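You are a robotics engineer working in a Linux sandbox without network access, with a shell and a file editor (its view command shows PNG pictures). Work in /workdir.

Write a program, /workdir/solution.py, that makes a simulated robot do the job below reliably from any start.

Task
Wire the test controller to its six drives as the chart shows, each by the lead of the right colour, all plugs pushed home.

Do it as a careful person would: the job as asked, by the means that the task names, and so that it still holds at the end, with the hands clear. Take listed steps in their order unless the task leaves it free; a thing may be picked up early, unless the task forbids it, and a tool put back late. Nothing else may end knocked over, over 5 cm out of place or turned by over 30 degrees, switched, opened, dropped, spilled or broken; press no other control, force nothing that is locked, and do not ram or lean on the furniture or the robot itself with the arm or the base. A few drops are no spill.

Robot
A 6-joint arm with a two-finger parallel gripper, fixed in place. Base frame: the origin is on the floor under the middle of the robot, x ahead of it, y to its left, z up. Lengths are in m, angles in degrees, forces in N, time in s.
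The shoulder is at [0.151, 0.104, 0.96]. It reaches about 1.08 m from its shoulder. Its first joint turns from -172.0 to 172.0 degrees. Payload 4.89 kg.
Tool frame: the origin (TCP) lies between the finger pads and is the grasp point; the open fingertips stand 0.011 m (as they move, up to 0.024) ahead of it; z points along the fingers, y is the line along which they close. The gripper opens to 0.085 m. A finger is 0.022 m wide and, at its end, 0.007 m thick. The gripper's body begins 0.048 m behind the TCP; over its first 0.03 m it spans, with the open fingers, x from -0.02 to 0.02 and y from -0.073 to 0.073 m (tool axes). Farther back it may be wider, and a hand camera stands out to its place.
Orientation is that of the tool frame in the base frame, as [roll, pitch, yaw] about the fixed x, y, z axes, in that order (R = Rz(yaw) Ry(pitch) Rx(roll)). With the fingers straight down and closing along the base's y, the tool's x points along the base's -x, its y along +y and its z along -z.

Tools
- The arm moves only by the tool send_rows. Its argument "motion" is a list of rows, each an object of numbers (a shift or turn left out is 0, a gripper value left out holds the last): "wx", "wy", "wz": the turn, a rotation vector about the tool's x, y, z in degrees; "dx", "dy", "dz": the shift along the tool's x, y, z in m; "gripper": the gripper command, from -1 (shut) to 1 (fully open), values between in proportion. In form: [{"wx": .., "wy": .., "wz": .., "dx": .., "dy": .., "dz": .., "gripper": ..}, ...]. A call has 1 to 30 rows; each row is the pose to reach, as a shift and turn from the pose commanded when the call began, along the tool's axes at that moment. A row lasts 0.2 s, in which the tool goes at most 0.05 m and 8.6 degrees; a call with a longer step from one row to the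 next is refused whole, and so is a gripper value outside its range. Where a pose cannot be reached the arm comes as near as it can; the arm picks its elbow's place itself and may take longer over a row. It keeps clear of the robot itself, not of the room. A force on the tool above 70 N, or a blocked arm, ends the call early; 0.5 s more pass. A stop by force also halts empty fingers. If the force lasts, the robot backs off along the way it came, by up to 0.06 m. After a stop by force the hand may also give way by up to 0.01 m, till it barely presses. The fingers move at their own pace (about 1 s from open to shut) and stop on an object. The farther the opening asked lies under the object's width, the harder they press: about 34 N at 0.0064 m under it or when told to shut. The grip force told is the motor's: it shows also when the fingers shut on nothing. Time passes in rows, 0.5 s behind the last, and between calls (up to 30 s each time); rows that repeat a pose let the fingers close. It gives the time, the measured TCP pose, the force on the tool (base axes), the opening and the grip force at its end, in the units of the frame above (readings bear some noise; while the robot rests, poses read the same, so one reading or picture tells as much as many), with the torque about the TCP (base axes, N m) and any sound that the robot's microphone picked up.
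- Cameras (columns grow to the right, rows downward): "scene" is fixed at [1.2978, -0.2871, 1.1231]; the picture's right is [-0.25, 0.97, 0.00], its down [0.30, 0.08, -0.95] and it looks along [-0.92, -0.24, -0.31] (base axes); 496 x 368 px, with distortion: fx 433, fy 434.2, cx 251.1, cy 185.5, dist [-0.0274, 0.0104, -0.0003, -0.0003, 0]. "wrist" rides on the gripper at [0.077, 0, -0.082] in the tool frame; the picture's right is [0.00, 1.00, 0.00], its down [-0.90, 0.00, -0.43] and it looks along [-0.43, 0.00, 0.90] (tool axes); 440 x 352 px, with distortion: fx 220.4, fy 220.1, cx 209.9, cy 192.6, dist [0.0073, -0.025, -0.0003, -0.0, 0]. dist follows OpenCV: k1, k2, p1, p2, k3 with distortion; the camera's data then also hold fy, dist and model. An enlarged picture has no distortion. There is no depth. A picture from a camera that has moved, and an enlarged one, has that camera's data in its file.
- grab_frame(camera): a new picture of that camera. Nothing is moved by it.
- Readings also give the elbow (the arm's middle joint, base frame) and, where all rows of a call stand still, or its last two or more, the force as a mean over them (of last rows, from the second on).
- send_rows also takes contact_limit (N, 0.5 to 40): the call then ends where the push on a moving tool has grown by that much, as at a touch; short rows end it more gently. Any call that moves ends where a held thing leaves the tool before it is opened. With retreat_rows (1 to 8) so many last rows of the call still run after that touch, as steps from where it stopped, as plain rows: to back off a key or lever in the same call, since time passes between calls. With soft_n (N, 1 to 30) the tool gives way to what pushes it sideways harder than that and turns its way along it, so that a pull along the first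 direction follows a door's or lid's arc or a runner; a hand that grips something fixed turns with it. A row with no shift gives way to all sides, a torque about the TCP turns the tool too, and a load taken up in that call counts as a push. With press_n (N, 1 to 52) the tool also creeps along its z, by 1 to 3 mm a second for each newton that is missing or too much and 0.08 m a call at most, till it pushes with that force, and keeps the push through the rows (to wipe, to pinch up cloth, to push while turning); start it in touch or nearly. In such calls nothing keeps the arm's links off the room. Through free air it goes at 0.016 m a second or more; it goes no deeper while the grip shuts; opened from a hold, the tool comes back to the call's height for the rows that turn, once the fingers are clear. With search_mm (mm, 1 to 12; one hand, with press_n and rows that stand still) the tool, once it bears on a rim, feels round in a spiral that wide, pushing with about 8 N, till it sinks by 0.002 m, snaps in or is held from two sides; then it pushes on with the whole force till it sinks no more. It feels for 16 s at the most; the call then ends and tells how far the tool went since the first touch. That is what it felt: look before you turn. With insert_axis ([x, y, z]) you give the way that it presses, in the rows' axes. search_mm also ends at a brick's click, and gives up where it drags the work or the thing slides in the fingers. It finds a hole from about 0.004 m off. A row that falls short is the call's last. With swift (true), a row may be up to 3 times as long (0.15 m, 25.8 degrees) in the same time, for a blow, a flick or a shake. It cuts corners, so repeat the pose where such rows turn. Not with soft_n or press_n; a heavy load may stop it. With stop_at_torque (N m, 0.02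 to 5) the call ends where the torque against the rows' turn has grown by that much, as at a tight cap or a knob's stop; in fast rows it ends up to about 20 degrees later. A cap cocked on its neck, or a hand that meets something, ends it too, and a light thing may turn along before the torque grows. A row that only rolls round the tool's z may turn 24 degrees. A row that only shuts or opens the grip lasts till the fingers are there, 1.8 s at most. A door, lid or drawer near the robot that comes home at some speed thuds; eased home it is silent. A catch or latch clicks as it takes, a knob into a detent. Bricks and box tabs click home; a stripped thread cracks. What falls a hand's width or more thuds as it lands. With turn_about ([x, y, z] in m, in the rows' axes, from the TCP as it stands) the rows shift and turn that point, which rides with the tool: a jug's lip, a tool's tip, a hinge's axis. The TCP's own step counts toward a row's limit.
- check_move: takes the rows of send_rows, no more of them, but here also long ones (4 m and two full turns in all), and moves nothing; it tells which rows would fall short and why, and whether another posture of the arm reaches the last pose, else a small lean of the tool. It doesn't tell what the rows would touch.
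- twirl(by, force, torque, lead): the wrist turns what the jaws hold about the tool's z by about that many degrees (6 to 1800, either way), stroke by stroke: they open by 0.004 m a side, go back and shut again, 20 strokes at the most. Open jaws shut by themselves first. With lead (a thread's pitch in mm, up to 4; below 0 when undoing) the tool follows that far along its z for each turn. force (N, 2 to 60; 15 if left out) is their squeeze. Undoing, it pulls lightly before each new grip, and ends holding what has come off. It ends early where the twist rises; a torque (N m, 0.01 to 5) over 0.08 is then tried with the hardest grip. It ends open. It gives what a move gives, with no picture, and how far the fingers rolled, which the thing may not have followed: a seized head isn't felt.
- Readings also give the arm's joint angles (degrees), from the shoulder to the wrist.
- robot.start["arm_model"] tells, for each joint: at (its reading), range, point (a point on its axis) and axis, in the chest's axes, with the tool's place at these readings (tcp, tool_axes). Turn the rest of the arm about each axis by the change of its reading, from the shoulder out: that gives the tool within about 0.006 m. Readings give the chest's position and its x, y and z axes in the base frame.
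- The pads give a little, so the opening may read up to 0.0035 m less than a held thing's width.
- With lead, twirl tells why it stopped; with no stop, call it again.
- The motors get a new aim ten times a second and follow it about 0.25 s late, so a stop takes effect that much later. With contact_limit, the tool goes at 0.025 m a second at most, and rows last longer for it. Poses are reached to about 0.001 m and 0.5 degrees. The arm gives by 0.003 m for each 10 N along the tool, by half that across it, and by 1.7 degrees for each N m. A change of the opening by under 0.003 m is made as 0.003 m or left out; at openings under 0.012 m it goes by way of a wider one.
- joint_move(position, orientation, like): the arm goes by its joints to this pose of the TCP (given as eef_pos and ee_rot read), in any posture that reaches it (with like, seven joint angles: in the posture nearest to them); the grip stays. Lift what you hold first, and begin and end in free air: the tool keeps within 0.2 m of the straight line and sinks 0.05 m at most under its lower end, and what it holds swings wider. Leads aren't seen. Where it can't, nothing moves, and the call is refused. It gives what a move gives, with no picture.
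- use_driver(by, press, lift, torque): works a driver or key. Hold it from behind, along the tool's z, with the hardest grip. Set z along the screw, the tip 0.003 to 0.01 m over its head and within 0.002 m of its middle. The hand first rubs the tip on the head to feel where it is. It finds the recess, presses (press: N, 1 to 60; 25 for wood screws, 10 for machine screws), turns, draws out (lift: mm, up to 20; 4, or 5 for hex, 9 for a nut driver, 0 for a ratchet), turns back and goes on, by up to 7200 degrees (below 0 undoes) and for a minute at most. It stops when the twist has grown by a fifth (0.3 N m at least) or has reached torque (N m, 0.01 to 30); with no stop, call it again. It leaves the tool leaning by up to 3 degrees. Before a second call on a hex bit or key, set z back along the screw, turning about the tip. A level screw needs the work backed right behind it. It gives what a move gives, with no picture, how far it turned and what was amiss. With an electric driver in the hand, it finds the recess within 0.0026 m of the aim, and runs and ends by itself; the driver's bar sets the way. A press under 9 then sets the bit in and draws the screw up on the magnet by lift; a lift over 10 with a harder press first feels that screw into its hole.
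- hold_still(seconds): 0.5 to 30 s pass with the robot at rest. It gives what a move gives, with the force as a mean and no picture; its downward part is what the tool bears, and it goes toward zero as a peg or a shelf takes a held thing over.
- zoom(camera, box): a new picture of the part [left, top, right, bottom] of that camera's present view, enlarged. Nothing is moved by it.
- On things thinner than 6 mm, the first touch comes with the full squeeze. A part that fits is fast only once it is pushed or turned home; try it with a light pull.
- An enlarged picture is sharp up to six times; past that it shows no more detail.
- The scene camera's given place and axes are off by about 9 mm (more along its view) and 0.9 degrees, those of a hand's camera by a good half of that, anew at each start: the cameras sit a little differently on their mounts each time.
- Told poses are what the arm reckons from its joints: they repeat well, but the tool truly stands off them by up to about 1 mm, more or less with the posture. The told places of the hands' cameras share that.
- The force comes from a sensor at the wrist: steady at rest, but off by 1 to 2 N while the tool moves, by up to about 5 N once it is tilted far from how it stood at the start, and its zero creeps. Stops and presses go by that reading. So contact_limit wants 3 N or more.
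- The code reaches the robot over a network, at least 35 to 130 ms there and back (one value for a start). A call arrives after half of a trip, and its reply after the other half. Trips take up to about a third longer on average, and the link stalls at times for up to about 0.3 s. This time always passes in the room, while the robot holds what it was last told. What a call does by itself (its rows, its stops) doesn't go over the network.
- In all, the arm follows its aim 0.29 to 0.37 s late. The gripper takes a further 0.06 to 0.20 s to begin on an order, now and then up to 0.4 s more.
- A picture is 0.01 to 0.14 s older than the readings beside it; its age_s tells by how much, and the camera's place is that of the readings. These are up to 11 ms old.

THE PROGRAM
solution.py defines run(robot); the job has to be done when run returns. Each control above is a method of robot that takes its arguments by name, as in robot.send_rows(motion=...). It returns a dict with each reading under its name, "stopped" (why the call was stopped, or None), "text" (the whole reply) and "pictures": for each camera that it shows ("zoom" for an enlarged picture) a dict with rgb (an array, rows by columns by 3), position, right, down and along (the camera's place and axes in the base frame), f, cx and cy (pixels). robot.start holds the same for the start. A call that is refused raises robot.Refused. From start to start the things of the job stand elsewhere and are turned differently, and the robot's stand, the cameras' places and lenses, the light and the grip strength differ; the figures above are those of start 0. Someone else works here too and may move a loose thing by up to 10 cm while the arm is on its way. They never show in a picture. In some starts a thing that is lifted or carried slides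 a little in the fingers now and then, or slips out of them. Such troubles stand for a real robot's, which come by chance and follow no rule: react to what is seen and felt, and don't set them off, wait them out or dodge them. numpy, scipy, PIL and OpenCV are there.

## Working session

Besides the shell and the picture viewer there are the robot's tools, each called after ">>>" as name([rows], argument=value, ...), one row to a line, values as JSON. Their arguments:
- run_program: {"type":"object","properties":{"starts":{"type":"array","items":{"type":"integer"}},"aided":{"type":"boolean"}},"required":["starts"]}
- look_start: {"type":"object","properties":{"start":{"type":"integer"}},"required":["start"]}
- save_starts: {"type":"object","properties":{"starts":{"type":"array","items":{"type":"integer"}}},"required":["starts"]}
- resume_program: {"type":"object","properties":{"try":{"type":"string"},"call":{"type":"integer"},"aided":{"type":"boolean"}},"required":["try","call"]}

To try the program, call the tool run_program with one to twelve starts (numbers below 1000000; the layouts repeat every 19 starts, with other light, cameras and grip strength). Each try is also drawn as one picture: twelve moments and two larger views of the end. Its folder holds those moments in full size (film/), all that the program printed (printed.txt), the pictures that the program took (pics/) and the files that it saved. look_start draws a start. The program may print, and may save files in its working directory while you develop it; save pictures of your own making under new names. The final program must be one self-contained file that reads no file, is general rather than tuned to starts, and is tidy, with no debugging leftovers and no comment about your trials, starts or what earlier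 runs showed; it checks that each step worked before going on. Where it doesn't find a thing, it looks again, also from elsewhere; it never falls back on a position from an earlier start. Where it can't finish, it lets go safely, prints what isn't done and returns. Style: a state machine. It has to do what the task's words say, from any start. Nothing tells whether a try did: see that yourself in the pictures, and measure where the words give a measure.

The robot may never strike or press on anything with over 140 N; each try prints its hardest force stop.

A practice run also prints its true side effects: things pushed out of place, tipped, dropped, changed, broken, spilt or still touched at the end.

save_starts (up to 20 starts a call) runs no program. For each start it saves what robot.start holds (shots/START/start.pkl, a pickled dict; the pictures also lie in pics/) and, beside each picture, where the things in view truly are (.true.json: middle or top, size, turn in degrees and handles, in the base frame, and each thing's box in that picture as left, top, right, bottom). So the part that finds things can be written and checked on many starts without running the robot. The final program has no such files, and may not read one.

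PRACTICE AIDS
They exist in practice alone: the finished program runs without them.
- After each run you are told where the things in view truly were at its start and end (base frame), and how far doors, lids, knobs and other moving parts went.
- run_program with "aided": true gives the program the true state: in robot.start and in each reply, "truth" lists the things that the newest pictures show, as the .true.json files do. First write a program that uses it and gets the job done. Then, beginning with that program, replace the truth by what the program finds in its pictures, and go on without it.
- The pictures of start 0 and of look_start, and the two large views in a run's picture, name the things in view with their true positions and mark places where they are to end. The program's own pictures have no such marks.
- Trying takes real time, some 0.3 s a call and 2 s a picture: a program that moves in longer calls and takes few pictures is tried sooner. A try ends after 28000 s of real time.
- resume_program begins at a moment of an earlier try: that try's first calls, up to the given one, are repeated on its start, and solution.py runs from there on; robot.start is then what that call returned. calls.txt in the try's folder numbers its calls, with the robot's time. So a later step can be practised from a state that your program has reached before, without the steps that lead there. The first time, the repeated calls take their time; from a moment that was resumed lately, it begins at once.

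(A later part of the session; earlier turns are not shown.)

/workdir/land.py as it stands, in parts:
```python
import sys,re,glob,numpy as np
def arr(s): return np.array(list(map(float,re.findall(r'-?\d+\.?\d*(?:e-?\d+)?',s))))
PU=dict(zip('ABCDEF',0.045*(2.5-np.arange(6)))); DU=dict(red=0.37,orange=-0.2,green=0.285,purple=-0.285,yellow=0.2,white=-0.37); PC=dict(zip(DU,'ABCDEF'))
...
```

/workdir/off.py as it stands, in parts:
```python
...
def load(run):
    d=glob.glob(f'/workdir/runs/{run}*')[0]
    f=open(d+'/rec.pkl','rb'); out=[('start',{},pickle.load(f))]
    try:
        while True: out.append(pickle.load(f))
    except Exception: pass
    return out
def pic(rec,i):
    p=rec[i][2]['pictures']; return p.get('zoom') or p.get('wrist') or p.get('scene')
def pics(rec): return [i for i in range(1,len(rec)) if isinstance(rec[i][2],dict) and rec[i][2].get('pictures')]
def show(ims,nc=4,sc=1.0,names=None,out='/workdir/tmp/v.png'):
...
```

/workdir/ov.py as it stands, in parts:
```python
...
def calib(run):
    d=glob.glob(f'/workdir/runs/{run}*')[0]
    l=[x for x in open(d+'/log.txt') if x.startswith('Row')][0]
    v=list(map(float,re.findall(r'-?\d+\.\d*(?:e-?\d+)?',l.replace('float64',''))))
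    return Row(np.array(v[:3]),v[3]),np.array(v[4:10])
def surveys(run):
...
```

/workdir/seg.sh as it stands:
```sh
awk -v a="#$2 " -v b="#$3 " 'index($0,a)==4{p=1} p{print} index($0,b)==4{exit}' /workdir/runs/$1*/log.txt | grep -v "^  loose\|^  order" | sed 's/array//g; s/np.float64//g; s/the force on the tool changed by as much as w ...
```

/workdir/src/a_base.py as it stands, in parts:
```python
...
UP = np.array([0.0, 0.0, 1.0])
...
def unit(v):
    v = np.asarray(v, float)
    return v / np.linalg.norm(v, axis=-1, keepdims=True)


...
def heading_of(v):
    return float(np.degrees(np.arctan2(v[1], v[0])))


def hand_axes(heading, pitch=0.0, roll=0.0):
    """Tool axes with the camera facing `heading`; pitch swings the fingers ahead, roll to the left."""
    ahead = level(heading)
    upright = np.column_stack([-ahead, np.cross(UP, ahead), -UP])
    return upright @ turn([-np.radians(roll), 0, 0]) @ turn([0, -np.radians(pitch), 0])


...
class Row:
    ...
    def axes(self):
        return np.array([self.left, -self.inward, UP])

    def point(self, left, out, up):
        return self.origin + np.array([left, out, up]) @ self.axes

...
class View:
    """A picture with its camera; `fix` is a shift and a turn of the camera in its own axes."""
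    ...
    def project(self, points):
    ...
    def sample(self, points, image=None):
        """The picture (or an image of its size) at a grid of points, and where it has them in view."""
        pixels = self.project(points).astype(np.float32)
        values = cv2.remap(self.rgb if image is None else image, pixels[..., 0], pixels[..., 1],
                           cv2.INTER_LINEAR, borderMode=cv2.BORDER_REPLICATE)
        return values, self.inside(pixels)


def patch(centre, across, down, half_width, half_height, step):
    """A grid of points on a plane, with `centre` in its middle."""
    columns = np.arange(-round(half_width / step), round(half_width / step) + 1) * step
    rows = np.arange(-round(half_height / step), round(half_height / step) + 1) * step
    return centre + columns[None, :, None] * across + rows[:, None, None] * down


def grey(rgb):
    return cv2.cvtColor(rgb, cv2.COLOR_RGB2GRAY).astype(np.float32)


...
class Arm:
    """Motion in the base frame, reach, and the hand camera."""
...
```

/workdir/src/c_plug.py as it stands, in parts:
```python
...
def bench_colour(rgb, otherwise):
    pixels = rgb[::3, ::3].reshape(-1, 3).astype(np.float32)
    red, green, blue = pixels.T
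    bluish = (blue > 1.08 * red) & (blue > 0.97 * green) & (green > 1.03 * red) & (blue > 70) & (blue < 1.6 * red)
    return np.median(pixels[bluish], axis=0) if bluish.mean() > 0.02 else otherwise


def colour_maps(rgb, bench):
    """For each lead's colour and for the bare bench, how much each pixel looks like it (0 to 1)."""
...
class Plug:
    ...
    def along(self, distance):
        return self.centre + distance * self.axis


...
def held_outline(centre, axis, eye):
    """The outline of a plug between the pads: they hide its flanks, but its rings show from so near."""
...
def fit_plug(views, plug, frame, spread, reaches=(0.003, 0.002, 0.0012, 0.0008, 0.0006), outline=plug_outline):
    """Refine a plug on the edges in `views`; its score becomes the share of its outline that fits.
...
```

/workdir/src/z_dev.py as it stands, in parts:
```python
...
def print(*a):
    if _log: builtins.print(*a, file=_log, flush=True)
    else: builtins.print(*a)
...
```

```bash
cd /workdir && python3 - <<'E'
from ov import *
r=load('018_start321'); r2=load('018_start308')
ids=[i for i in pics(r) if 93<=i<=121]
ids2=[i for i in pics(r2) if 183<=i<=200 or 292<=i<=303]
show([pic(r,i)['rgb'] for i in ids]+[pic(r2,i)['rgb'] for i in ids2],5,0.68,ids+ids2)
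E
bash seg.sh 018_start308 184 203 200; echo ....; bash seg.sh 018_start308 296 306 200
```

```text
   #184 t=318.8 send n=1  p=[0.1427, -0.3912, 0.7641] r=[-179.8, -0.2, 46.2] F=[0.68, 0.02, 1.56] gap=0.0156  
   #185 zoom
  held (([0.0003, 0.    , 0.0166]), ([-1.    ,  0.    , -0.0035])) 0.98 was (([0.0003, 0.    , 0.0166]), ([-1.    ,  0.    , -0.0035])) seen [0.0017 0.     0.015 ] [-1.      0.0009 -0.0001]
state lay_out
   #186 t=323.2 send n=18  p=[0.1426, -0.4482, 1.1653] r=[-179.9, -0.1, 89.8] F=[-0.1, -0.1, -1.2] gap=0.0156  
   #187 t=327.9 send n=20  p=[0.6846, -0.4238, 1.1668] r=[180.0, -0.2, 89.8] F=[-0.7, -0.4, -0.3] gap=0.0156  
   #188 t=333.5 send n=24  p=[0.402, -0.5054, 0.8514] r=[180.0, -0.2, 89.8] F=[-0.1, 0.0, -0.3] gap=0.0156  
state lower
   #189 t=335.4 send n=6  p=[0.4016, -0.5206, 0.7918] r=[180.0, -0.3, 89.8] F=[0.1, -0.5, 0.0] gap=0.0156  
state line_up
   #190 zoom
  held (([ 0.0032, -0.0005,  0.0175]), ([-0.9785, -0.    ,  0.2061])) 0.64 was (([0.0003, 0.    , 0.0166]), ([-1.    ,  0.    , -0.0035])) seen [ 0.0047 -0.0005  0.016 ] [-0.9778  0.0001  0.2094]
  slid [ 3.  -0.5  1. ] 12
  hole [ 0.0002 -0.      0.0008]
   #191 t=337.2 send n=3  p=[0.4022, -0.5195, 0.7934] r=[179.9, 11.8, 89.8] F=[-0.4, -0.2, -0.4] gap=0.0156  
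   #192 zoom
  held (([ 0.0026, -0.0004,  0.0184]), ([-0.9837, -0.    ,  0.1801])) 0.64 was (([ 0.0032, -0.0005,  0.0175]), ([-0.9785, -0.    ,  0.2061])) seen [ 0.004  -0.0004  0.0168] [-0.983   0.      0.1834]
  slid [ 2.3 -0.4  1.8] 11
  hole None
state enter
   #193 t=339.1 send n=3  p=[0.4033, -0.5318, 0.7945] r=[-180.0, 10.7, 90.3] F=[-0.5, 0.8, -0.5] gap=0.0156  
  miss [-0.0021 -0.004  -0.0006]
   #194 t=341.7 send n=14 {'contact_limit': 12} p=[0.403, -0.5431, 0.7942] r=[180.0, 10.5, 89.8] F=[0.0, 2.1, -0.4] gap=0.0156 row 10: the force on the tool changed by as much as was ask 
  depth 0.0073
state push_home
   #195 t=343.3 send n=8 {'contact_limit': 18} p=[0.4032, -0.5434, 0.794] r=[-179.9, 10.2, 89.8] F=[0.2, 2.3, -0.7] gap=0.0156 row 5: LIMIT 
  depth 0.0075
   #196 t=345.6 send n=8 {'contact_limit': 28} p=[0.4034, -0.5485, 0.7901] r=[-179.8, 9.3, 89.9] F=[-0.1, 24.5, -4.8] gap=0.0156  
  depth 0.0123
state back_out
   #197 t=348.1 send n=9  p=[0.4033, -0.5282, 0.7938] r=[-179.9, 10.2, 89.8] F=[-0.3, -1.0, 0.2] gap=0.0156  
back_out: a move fell short (None)
state recover
   #198 t=349.8 send n=5  p=[0.4038, -0.5016, 0.7934] r=[-179.9, 10.2, 89.8] F=[0.1, -0.8, 0.4] gap=0.0156  
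state set_aside
  aside [0.04  0.21  0.008]
   #199 t=353.3 send n=9 {'contact_limit': 7} p=[0.4084, -0.4471, 0.7946] r=[-179.7, 11.0, 89.8] F=[-1.2, -3.1, 2.2] gap=0.0156 row 5: LIMIT 
   #200 t=354.7 send n=5 {'contact_limit': 4} p=[0.4089, -0.4486, 0.7917] r=[-179.8, 11.0, 89.8] F=[-1.2, -3.5, 2.2] gap=0.0156 row 4: LIMIT 
state let_go
   #201 t=356.5 send n=1  p=[0.4088, -0.4487, 0.7916] r=[-179.8, 11.2, 89.8] F=[-0.85, -0.55, 0.01] gap=0.0264  
   #202 t=358.0 send n=4  p=[0.4098, -0.4339, 0.8594] r=[-179.9, 10.6, 89.8] F=[-0.2, -0.5, -0.7] gap=0.0264  
state survey
   #203 t=360.6 send n=9  p=[0.3775, -0.4463, 1.1688] r=[179.8, -7.2, 89.8] F=[0.4, -0.4, 0.3] gap=0.0264  
....
   #296 t=531.0 send n=1  p=[0.2529, -0.4054, 0.7642] r=[179.7, 0.0, -169.5] F=[0.04, 0.1, 0.1] gap=0.0152  
   #297 zoom
  held (([0.0126, 0.0001, 0.0149]), ([-0.9989, -0.    ,  0.046 ])) 0.62 was (([0.    , 0.    , 0.0153]), ([-0.9984,  0.    ,  0.0565])) seen [0.0126 0.0001 0.0149] [-0.9989 -0.0001  0.046 ]
state lay_out
   #298 t=536.4 send n=20  p=[0.24, -0.4581, 1.1652] r=[-180.0, 2.5, 89.7] F=[-0.1, 0.2, -0.7] gap=0.0156  
   #299 t=537.9 send n=4  p=[0.3049, -0.4465, 1.165] r=[179.9, 3.1, 89.7] F=[-0.7, 0.2, -0.5] gap=0.0156  
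   #300 t=543.4 send n=24  p=[0.0125, -0.5145, 0.8498] r=[-168.0, 2.2, 90.3] F=[-0.4, -0.4, 0.3] gap=0.0156  
state lower
   #301 t=545.5 send n=7  p=[0.0125, -0.5304, 0.7912] r=[-167.9, 2.9, 90.8] F=[-0.2, 0.5, 0.5] gap=0.0156  
state line_up
   #302 zoom
  held (([ 0.0126, -0.0001,  0.0149]), ([-0.9989, -0.    ,  0.046 ])) 0.76 was (([0.0126, 0.0001, 0.0149]), ([-0.9989, -0.    ,  0.046 ])) seen [ 0.0134 -0.0001  0.0138] [-0.9984  0.0035  0.0562]
  hole [-0.0003  0.      0.0007]
line_up: the plug sits badly in the fingers
state recover
   #303 t=547.1 send n=4  p=[0.0127, -0.5129, 0.7908] r=[-167.9, 2.9, 90.8] F=[-0.9, -0.5, 0.2] gap=0.0156  
state set_aside
  aside [-0.26   0.2    0.008]
   #304 t=554.9 send n=10 {'contact_limit': 7} p=[0.1196, -0.3803, 0.7915] r=[179.9, 2.5, 89.8] F=[-0.1, -0.7, -0.8] gap=0.0152  
   #305 t=556.6 send n=5 {'contact_limit': 4} p=[0.1194, -0.3804, 0.7754] r=[180.0, 2.5, 89.8] F=[-0.6, 0.1, 0.2] gap=0.0152  
   #306 t=558.6 send n=6 {'contact_limit': 4} p=[0.1195, -0.3803, 0.765] r=[179.9, 2.5, 89.8] F=[0.0, 0.2, 0.1] gap=0.0152  
```

View /workdir/tmp/v.png

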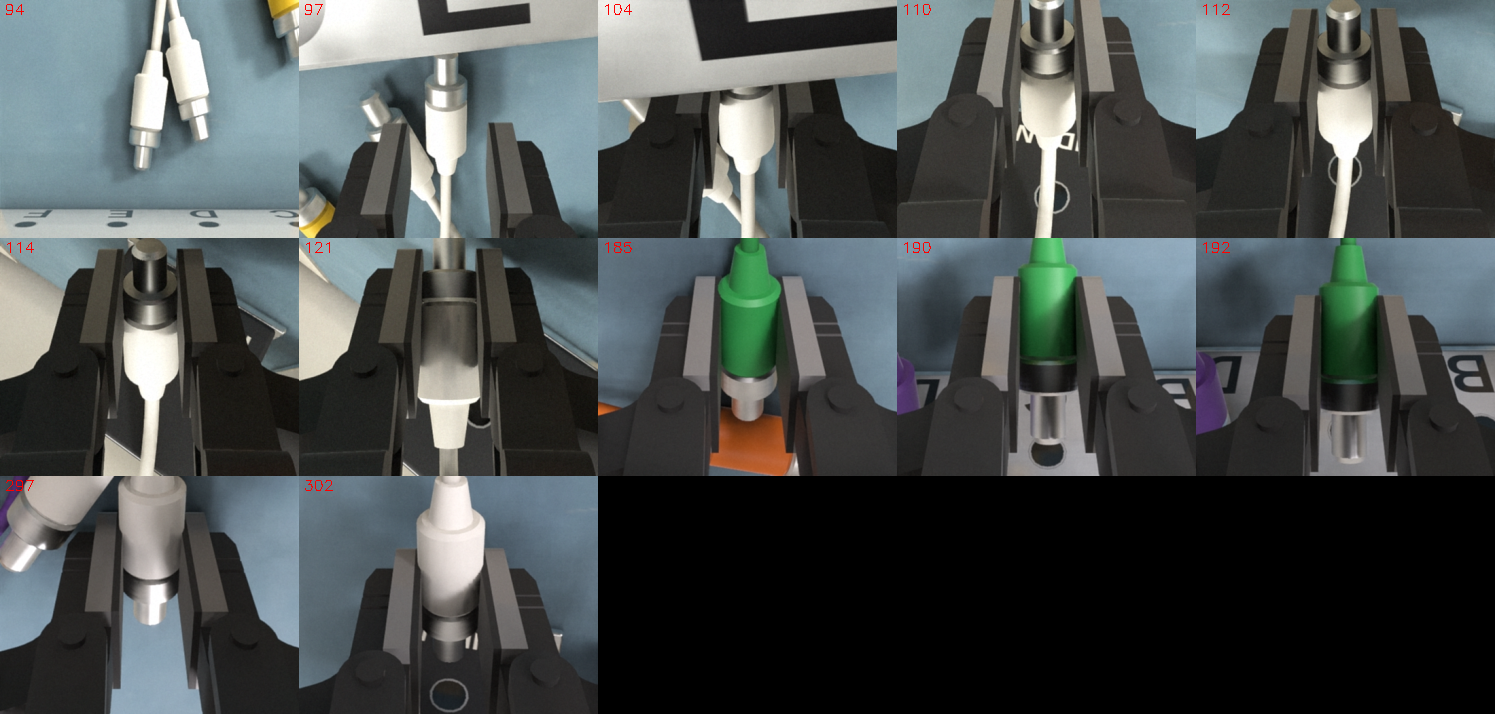

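```bash
cd /workdir && cat > ds.py <<'E'
"""collect held / top-view pictures of all runs into tmp/ds.pkl"""
from ov import *
def arr(s): return np.array(list(map(float,re.findall(r'-?\d+\.?\d*(?:e-?\d+)?',s.replace('float64','')))))
held,top,seat=[],[],[]
for pre in sys.argv[1:]:
  for d in sorted(glob.glob(f'runs/{pre}*')):
    run=d[5:]
    try: r=load(run); row,fix=calib(run)
    except Exception as e: print(run,e); continue
    arm=Arm(type('R',(),dict(start=r[0][2]))); bench=bench_colour(pic(r,surveys(run)[0][0])['rgb'],None)
    n=0; state=''; colour=''; k=0
    for l in open(d+'/log.txt'):
        m=re.match(r'   #(\d+) zoom',l)
        if m: n=int(m.group(1))
        if l.startswith('state'): state=l.split()[1]
        if l.startswith('  chose'): colour=l.split()[1]
        if n>450: break
        if l.startswith('  held'):
            a=arr(l); v=View(pic(r,n),fix); axes=v.told_axes@arm.mount_axes.T; place=v.told_place-axes@arm.mount_place
            held.append(dict(run=run,n=n,colour=colour,state=state,pic=pic(r,n),fix=fix,axes=axes,place=place,was=a[7:13],seen=a[13:19],score=a[6],bench=bench))
        if l.startswith('  plug') and state=='inspect':
            a=arr(l); top.append(dict(run=run,n=n,colour=colour,pic=pic(r,n),fix=fix,row=(row.origin,row.heading),centre=row.point(*a[:3]),axis=a[3:6],score=a[6],bench=bench))
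print(len(held),len(top)); pickle.dump((held,top),open('tmp/ds.pkl','wb'))
E
python3 ds.py 011 015 018 && python3 - <<'E'
import pickle,numpy as np
held,top=pickle.load(open('/workdir/tmp/ds.pkl','rb'))
for c in ('red','orange','yellow','green','purple','white'):
    s=np.array([h['score'] for h in held if h['colour']==c]); t=np.array([h['score'] for h in top if h['colour']==c])
    print(c,len(s),np.round(np.percentile(s,[0,5,10,25,50,90]),2),len(t),np.round(np.percentile(t,[0,5,10,25,50,90]),2))
print([(h['run'][4:],h['n'],h['colour'],h['score']) for h in held if h['score']<0.75])
E
```

```text
475 318
red 72 [0.84 0.88 0.89 0.92 0.95 0.98] 49 [0.16 0.18 0.21 0.79 0.84 0.9 ]
orange 79 [0.85 0.87 0.88 0.9  0.94 0.98] 51 [0.55 0.71 0.78 0.82 0.87 0.92]
yellow 76 [0.8  0.85 0.86 0.89 0.93 0.98] 55 [0.13 0.14 0.17 0.5  0.82 0.91]
green 85 [0.64 0.86 0.87 0.89 0.94 0.98] 49 [0.51 0.6  0.74 0.81 0.85 0.89]
purple 75 [0.82 0.86 0.87 0.91 0.93 0.98] 55 [0.12 0.14 0.14 0.18 0.81 0.89]
white 88 [0.43 0.68 0.79 0.88 0.93 0.97] 59 [0.41 0.64 0.71 0.8  0.83 0.9 ]
[('start308', 190, 'green', np.float64(0.64)), ('start308', 192, 'green', np.float64(0.64)), ('start308', 297, 'white', np.float64(0.62)), ('start321', 104, 'white', np.float64(0.43)), ('start321', 110, 'white', np.float64(0.54)), ('start321', 112, 'white', np.float64(0.67)), ('start321', 114, 'white', np.float64(0.69)), ('start321', 121, 'white', np.float64(0.65))]
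```

```bash
cd /workdir && cat > t16.py <<'E'
from off import *
import time
held,top=pickle.load(open('tmp/ds.pkl','rb'))
ims=[];names=[]
for h in held:
    if h['score']<0.8:
        v=View(h['pic'],h['fix']); ax=h['axes']; res=[]
        spread = np.array([0.004, 0.0015, 0.004, 0.01, 0.2, 0.015]); t=time.time()
        for flip in (1,-1):
          for pitch in np.radians(np.arange(-60,61,15)):
            for x in (-0.012,-0.006,0,0.006,0.012):
                for z in (0.004,0.010,0.016):
                    a=ax@np.array([-flip*np.cos(pitch),0,np.sin(pitch)])
                    f=fit_plug([v],Plug('',h['place']+ax@[x,0,z],a),ax,spread,outline=held_outline)
                    res.append((f.score,flip,f))
        res.sort(key=lambda r:-r[0]); o=[]
        for s,fl,f in res:
            c=(f.centre-h['place'])@ax; a=f.axis@ax; p=np.degrees(np.arctan2(a[2],abs(a[0])))
            if all(fl!=q[1] or abs(p-q[4])>8 or abs(1000*c[0]-q[2])>4 for q in o): o.append((round(s,2),fl,round(1000*c[0],1),round(1000*c[2],1),round(p)))
        print(h['run'][4:],h['n'],h['colour'],h['score'],[tuple(map(float,q)) for q in o[:4]],round(time.time()-t,1))
        f=res[0][2]; im=v.rgb.copy(); P,N=held_outline(f.centre,f.axis,v.place)
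        for u in v.project(P): cv2.circle(im,(int(round(u[0])),int(round(u[1]))),1,(255,0,0),-1)
        ims.append(im); names.append(h['n'])
show(ims,5,0.68,names)
E
python3 t16.py
```

```text
start203 169 white 0.78 [(0.84, 1.0, -3.8, 11.1, 44.0), (0.82, 1.0, -9.9, 17.0, 44.0), (0.81, -1.0, -6.1, 9.5, -33.0), (0.81, 1.0, 5.2, 2.8, 43.0)] 3.7
start203 188 white 0.78 [(0.83, 1.0, -7.3, 14.6, 44.0), (0.8, 1.0, 2.1, 5.5, 44.0), (0.79, -1.0, 5.2, 2.4, -44.0), (0.77, 1.0, 1.4, 15.3, 1.0)] 3.8
start308 190 green 0.64 [(0.77, -1.0, 4.9, 3.1, -28.0), (0.75, 1.0, 1.7, 11.3, 46.0), (0.75, 1.0, 7.1, 5.8, 46.0), (0.74, -1.0, -11.4, 3.5, -46.0)] 3.8
start308 192 green 0.64 [(0.85, 1.0, 2.1, 19.2, -36.0), (0.77, -1.0, 4.7, 2.8, -30.0), (0.74, 1.0, 7.4, 5.4, 46.0), (0.72, 1.0, 1.6, 11.4, 46.0)] 4.2
start308 297 white 0.62 [(0.8, 1.0, 11.1, 8.4, 48.0), (0.78, 1.0, -4.1, 16.3, 46.0), (0.75, 1.0, 1.6, 10.5, 46.0), (0.75, -1.0, 8.3, 11.5, -48.0)] 3.9
start308 302 white 0.76 [(0.83, 1.0, 10.4, 8.7, 48.0), (0.78, -1.0, -4.5, 16.5, -45.0), (0.75, -1.0, 6.8, 5.0, -45.0), (0.75, 1.0, 5.0, 14.9, 48.0)] 3.9
start314 224 green 0.79 [(0.81, -1.0, 4.4, 1.7, -45.0), (0.79, 1.0, 1.1, 14.4, 1.0), (0.74, 1.0, 4.6, 8.8, 16.0), (0.71, -1.0, -5.2, 3.7, -32.0)] 4.1
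start321 104 white 0.43 [(0.71, 1.0, -13.1, 7.7, 40.0), (0.7, 1.0, 0.1, 15.5, 47.0), (0.69, 1.0, 5.8, 10.0, 47.0), (0.69, -1.0, -13.4, 8.3, -41.0)] 4.1
start321 110 white 0.54 [(0.88, 1.0, 6.1, 10.6, 48.0), (0.84, 1.0, 12.7, 3.3, 48.0), (0.8, -1.0, 1.7, 15.4, -48.0), (0.77, 1.0, -12.5, 8.0, 41.0)] 4.2
start321 112 white 0.67 [(0.74, 1.0, 5.5, 10.1, 45.0), (0.72, 1.0, 11.3, 3.9, 45.0), (0.7, 1.0, -13.0, 8.1, 40.0), (0.68, -1.0, 0.0, 16.0, -44.0)] 4.3
start321 114 white 0.69 [(0.91, 1.0, 5.3, 9.6, 47.0), (0.85, -1.0, 5.9, 8.8, -47.0), (0.81, 1.0, -0.2, 15.6, 47.0), (0.76, -1.0, -0.8, 16.2, -47.0)] 4.4
start321 121 white 0.65 [(0.88, -1.0, -9.7, 6.7, 44.0), (0.71, -1.0, -5.2, 9.5, -54.0), (0.69, -1.0, 5.2, 2.7, -45.0), (0.68, 1.0, 7.6, 17.6, 50.0)] 4.4
```

View /workdir/tmp/v.png

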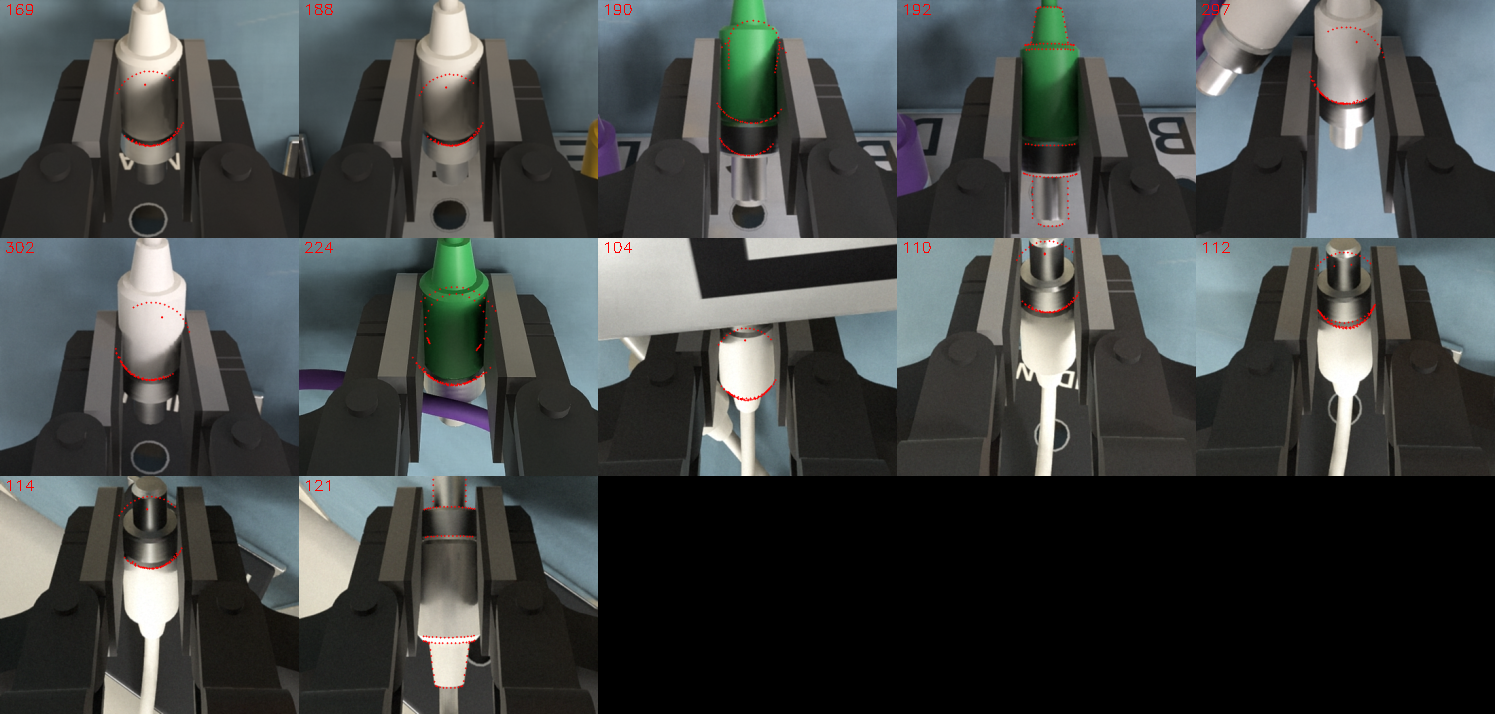

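```bash
cd /workdir && cat > t17.py <<'E'
from off import *
held,top=pickle.load(open('tmp/ds.pkl','rb'))
print('n outline',[len(held_outline(h['place']+h['axes']@[0,0,0.016],h['axes']@[-np.cos(p),0,np.sin(p)],View(h['pic'],h['fix']).place)[0]) for h in held[:1] for p in np.radians([-45,-30,-15,0,15,30,45])])
rows=[]
for h in top:
    if h['score']<0.3: continue
    v=View(h['pic'],h['fix']); plug=Plug(h['colour'],h['centre'],unit(h['axis']))
    frame, spread = hand_axes(heading_of(plug.axis)), np.array([0.004, 0.004, 0.003, 0.01, 0.1, 0.15])
    fl=max((fit_plug([v], Plug(plug.colour, plug.along(s), -plug.axis), frame, spread) for s in (0,0.004,0.008,0.012)),key=lambda f:f.score)
    rows.append((h['score']-fl.score,h['run'][4:],h['n'],h['colour'],h['score'],round(fl.score,2),round(1000*(fl.centre-plug.centre)@plug.axis)))
rows.sort()
for r in rows[:14]: print(r[1:])
print(np.round(np.percentile([r[0] for r in rows],[1,5,25,50]),2), np.percentile([r[-1] for r in rows],[5,25,50,75,95]))
E
python3 t17.py
```

```text
n outline [116, 100, 90, 96, 102, 92, 118]
('start312', 173, 'white', np.float64(0.41), 0.69, 8)
('start321', 94, 'white', np.float64(0.65), 0.88, 8)
('start7', 291, 'red', np.float64(0.51), 0.65, 8)
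('start310', 196, 'white', np.float64(0.58), 0.71, 8)
('start206', 94, 'purple', np.float64(0.58), 0.7, 8)
('start321', 384, 'orange', np.float64(0.55), 0.67, 6)
('start204', 166, 'white', np.float64(0.72), 0.81, 8)
('start7', 313, 'red', np.float64(0.53), 0.62, 8)
('start201', 77, 'purple', np.float64(0.65), 0.71, 8)
('start201', 288, 'yellow', np.float64(0.41), 0.47, -1)
('start206', 277, 'green', np.float64(0.67), 0.72, 9)
('start314', 117, 'green', np.float64(0.51), 0.55, 9)
('start203', 103, 'green', np.float64(0.52), 0.56, 8)
('start13', 174, 'white', np.float64(0.56), 0.6, 9)
[-0.13 -0.02  0.16  0.2 ] [8. 8. 8. 8. 9.]
```

```bash
cd /workdir && cat > t18.py <<'E'
from off import *
held,top=pickle.load(open('tmp/ds.pkl','rb'))
ims=[];names=[]
for h in top:
    if h['colour']!='white': continue
    v=View(h['pic'],h['fix']); a=unit(h['axis']); c=h['centre']+0.004*a; s=unit(np.cross(UP,a))
    m=colour_maps(v.rgb,h['bench'])['white']; g=grey(v.rgb)
    cord=[];col=[];pin=[]
    for sg in (-1,1):
        d=sg*a
        lines=np.array([[c+0.027*d+t*(np.cos(b)*d+np.sin(b)*s) for t in np.arange(0.004,0.018,0.001)] for b in np.radians(np.arange(-30,31,5))])
        cord.append(v.sample(lines,m)[0].mean(1).max())
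        col.append(v.sample(patch(c+0.012*d,a,s,0.003,0.006,0.0005),g)[0].mean())
        pin.append(v.sample(patch(c+0.021*d,a,s,0.003,0.003,0.0005),g)[0].mean())
    f=(cord[0]-cord[1],np.log(col[0]/col[1]),np.log(pin[0]/pin[1]))
    if f[0]<0.85 or f[1]<0.1 or h['score']<0.7:
        print(h['run'][4:],h['n'],h['score'],np.round(cord,2),np.round(f,2))
        ims.append(v.sample(patch(c,a,s,0.06,0.025,0.0004))[0]); names.append('%s %d'%(h['run'][9:],h['n']))
    h['f']=f
F=np.array([h['f'] for h in top if 'f' in h]); print(np.round(np.percentile(F,[2,10,50,90],axis=0),2))
show(ims,5,1.0,names)
E
python3 t18.py
```

```text
start13 174 0.56 [1. 0.] [1.   0.22 0.11]
start3 103 0.85 [1. 0.] [1.   0.06 0.03]
start204 166 0.72 [0. 1.] [-1.   -0.27 -0.23]
start204 239 0.9 [1.   0.24] [0.76 0.73 1.24]
start308 313 0.68 [1. 0.] [1.   0.24 0.24]
start310 196 0.58 [1. 0.] [1.   0.26 0.24]
start312 173 0.41 [1. 0.] [1.   0.17 0.26]
start321 94 0.65 [0. 1.] [-1.   -0.22 -0.23]
[[-0.72 -0.17 -0.19]
 [ 1.    0.19  0.19]
 [ 1.    0.29  0.28]
 [ 1.    0.43  0.47]]
```

View /workdir/tmp/v.png

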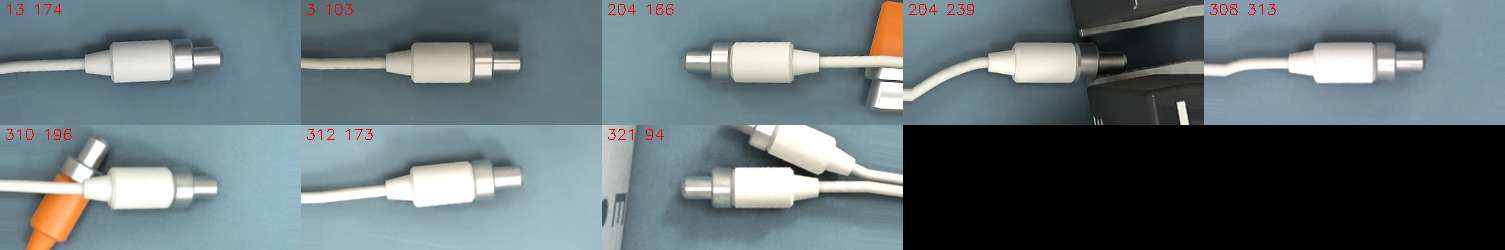

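```bash
cd /workdir && python3 land.py 018 | sed 's/018_start//; s/side //; s/plan //' | awk '{print}' | cut -c1-95; for d in runs/018* runs/015_start20[356]; do echo -n "${d: -3}: "; grep "  seated" $d/log.txt | tail -12 | awk '{printf "%s ", $3}'; grep "^Row" $d/log.txt | head -1 | sed 's/.*heading=//; s/np.float64//' | cut -c1-10; done
```

```text
mate == landing side
  305  yellow F +0.052 s -0.07 (+0.08 0.22) got (+0.13 0.23) hd  100  err (+0.05 +0.01)
  305  green  F +0.053 s +0.02 (+0.10 0.22) got (+0.13 0.22) hd  100  err (+0.03 +0.00)
  305  white  - +0.082 s -0.37 (-0.10 0.21) got (-0.18 0.18) hd   80  err (-0.08 -0.03)
  305  purple F +0.049 s -0.28 (+0.00 0.19) got (-0.03 0.22) hd  100  err (-0.03 +0.03)
  305  orange F +0.021 s -0.20 (+0.07 0.21) got (+0.02 0.26) hd  100  err (-0.05 +0.05)
  308  purple F +0.052 s -0.28 (-0.17 0.19) got (-0.17 0.17) hd   80  err (+0.00 -0.02)
  308  red    F +0.050 s +0.11 (+0.28 0.21) got (+0.42 0.14) hd   90  err (+0.14 -0.07)
  308  yellow F +0.052 s -0.07 (+0.21 0.20) got (+0.16 0.10) hd   60  err (-0.05 -0.10)
  308  white  - +0.159 s -0.37 (-0.10 0.21) got (-0.12 0.18) hd   80  err (-0.02 -0.03)
  309  white  F +0.052 s -0.37 (-0.07 0.18) got (-0.16 0.20) hd  100  err (-0.09 +0.02)
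  309  purple F +0.052 s -0.28 (-0.04 0.21) got (-0.08 0.10) hd   60  err (-0.04 -0.11)
  309  red    F +0.052 s +0.11 (+0.28 0.21) got (+0.36 0.07) hd   60  err (+0.08 -0.14)
  309  yellow F +0.051 s -0.07 (+0.21 0.20) got (+0.15 0.12) hd   70  err (-0.06 -0.08)
  310  red    F -0.052 s +0.37 (+0.12 0.20) got (+0.16 0.16) hd  -80  err (+0.04 -0.04)
  310  yellow F +0.050 s -0.07 (+0.20 0.21) got (+0.15 0.21) hd  100  err (-0.05 +0.00)
  310  green  F -0.051 s +0.28 (+0.00 0.19) got (+0.05 0.24) hd -110  err (+0.05 +0.05)
  310  white  F +0.049 s -0.37 (-0.10 0.21) got (-0.18 0.18) hd   80  err (-0.08 -0.03)
  310  purple - +0.087 s -0.28 (-0.01 0.20) got (+0.01 0.18) hd  100  err (+0.02 -0.02)
  312  yellow F +0.051 s -0.07 (+0.20 0.20) got (+0.10 0.14) hd   70  err (-0.10 -0.06)
  312  green  F +0.049 s +0.02 (+0.21 0.21) got (+0.20 0.17) hd   80  err (-0.01 -0.04)
  312  orange F -0.051 s +0.07 (-0.21 0.20) got (-0.13 0.20) hd  -90  err (+0.08 +0.00)
  312  purple F +0.052 s -0.28 (-0.01 0.20) got (-0.05 0.18) hd   90  err (-0.04 -0.02)
  312  red    - +0.110 s +0.11 (+0.28 0.22) got (+0.41 0.16) hd   90  err (+0.13 -0.06)
  314  white  F +0.052 s -0.37 (-0.06 0.16) got (-0.16 0.13) hd   70  err (-0.10 -0.03)
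  314  yellow F -0.045 s +0.20 (-0.07 0.21) got (-0.09 0.17) hd -100  err (-0.02 -0.04)
  314  purple F +0.052 s -0.28 (-0.01 0.20) got (-0.05 0.18) hd   90  err (-0.04 -0.02)
  314  red    F -0.050 s +0.37 (+0.08 0.19) got (+0.17 0.15) hd  -70  err (+0.09 -0.04)
  314  green  - -0.026 s +0.28 (+0.01 0.20) got (+0.08 0.16) hd  -70  err (+0.07 -0.04)
  314  orange F +0.055 s -0.20 (+0.07 0.21) got (+0.02 0.18) hd   80  err (-0.05 -0.03)
  316  white  F +0.052 s -0.37 (-0.06 0.13) got (-0.15 0.11) hd   60  err (-0.10 -0.02)
  316  yellow F -0.038 s +0.20 (-0.07 0.21) got (-0.02 0.14) hd  -70  err (+0.05 -0.07)
  316  green  - -0.064 s +0.28 (+0.01 0.20) got (+0.10 0.16) hd  -80  err (+0.09 -0.04)
  316  purple F +0.052 s -0.28 (-0.01 0.20) got (-0.05 0.17) hd   80  err (-0.04 -0.03)
  316  orange - +0.059 s -0.20 (+0.07 0.21) got (-0.06 0.15) hd  100  err (-0.13 -0.06)
  321  red    F -0.052 s +0.37 (+0.10 0.21) got (+0.14 0.16) hd  -70  err (+0.04 -0.05)
  321  green  - -0.046 s +0.28 (-0.01 0.18) got (+0.06 0.23) hd -100  err (+0.07 +0.05)
  321  orange F +0.024 s -0.20 (+0.07 0.21) got (-0.06 0.07) hd   60  err (-0.12 -0.14)
opposite
  305  red    - +0.058 s +0.37 (+0.10 0.21) got (+0.21 0.24) hd -100  err (+0.11 +0.03)
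  308  orange F +0.055 s +0.07 (-0.20 0.22) got (-0.19 0.20) hd -110  err (+0.01 -0.02)
  308  green  - -0.158 s +0.02 (+0.28 0.21) got (-0.02 0.28) hd  140  err (-0.30 +0.07)
  309  green  - -0.078 s +0.02 (+0.28 0.22) got (+0.22 0.22) hd  100  err (-0.06 +0.00)
  309  orange - -0.104 s -0.20 (+0.07 0.21) got (-0.02 0.18) hd   90  err (-0.09 -0.03)
  310  orange - -0.123 s -0.20 (+0.07 0.21) got (+0.00 0.18) hd   90  err (-0.07 -0.03)
  312  white  - -0.115 s -0.37 (-0.10 0.21) got (-0.21 0.17) hd   90  err (-0.11 -0.04)
  316  red    - -0.094 s +0.11 (+0.28 0.22) got (+0.30 0.24) hd  100  err (+0.02 +0.02)
  321  yellow F +0.023 s +0.20 (-0.05 0.22) got (+0.05 0.04) hd  -60  err (+0.10 -0.18)
  321  purple - -0.092 s -0.28 (-0.01 0.20) got (-0.10 0.20) hd   90  err (-0.10 -0.01)
305: -0.6 -0.7 -0.2 -0.4 -0.7 -0.8 -0.8 -0.6 -0.8 -0.6 -0.6 -1.0 (-89.98723
308: -1.2 -1.2 -0.9 -0.8 0.2 -0.6 -0.6 -0.4 -0.5 0.2 -0.2 0.0 (-90.16298
309: -2.0 -2.0 -1.5 -1.3 -1.1 -1.1 -1.0 -0.3 -0.4 0.0 0.4 0.9 (-0.187604
310: -0.7 -0.7 -0.8 -0.7 -0.8 -0.6 -0.8 -0.9 -1.1 -1.1 -1.0 -1.1 (-89.97651
312: -2.1 -2.2 -1.4 -1.3 -1.0 -1.0 -1.1 -0.2 -0.3 0.2 0.4 1.8 (-90.21888
314: -1.2 -1.1 -1.0 -0.9 -1.0 -1.0 -1.2 -0.9 -1.2 -1.1 -1.2 -1.1 (-89.99896
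316: -0.0 0.0 -0.5 -0.2 -0.6 -0.4 -0.4 -1.0 -1.0 -1.2 -1.1 -1.6 (-89.88088
321: 0.5 0.1 0.3 0.1 -0.6 2.1 -0.7 -1.1 -1.2 -1.6 -1.7 -2.2 (-89.81209
203: -0.6 -0.7 -0.6 -0.4 -0.6 -0.7 -0.6 -0.7 -0.9 -0.2 -0.3 -0.9 (-89.93284
205: -2.2 -2.2 -1.8 -1.4 -1.1 -1.2 -1.2 -0.4 -0.3 0.2 0.2 0.9 (-90.21876
206: -0.3 0.7 -0.1 -0.3 -0.3 -0.5 -0.6 -0.5 -0.9 -0.7 -0.8 -0.8 (-89.96979
```

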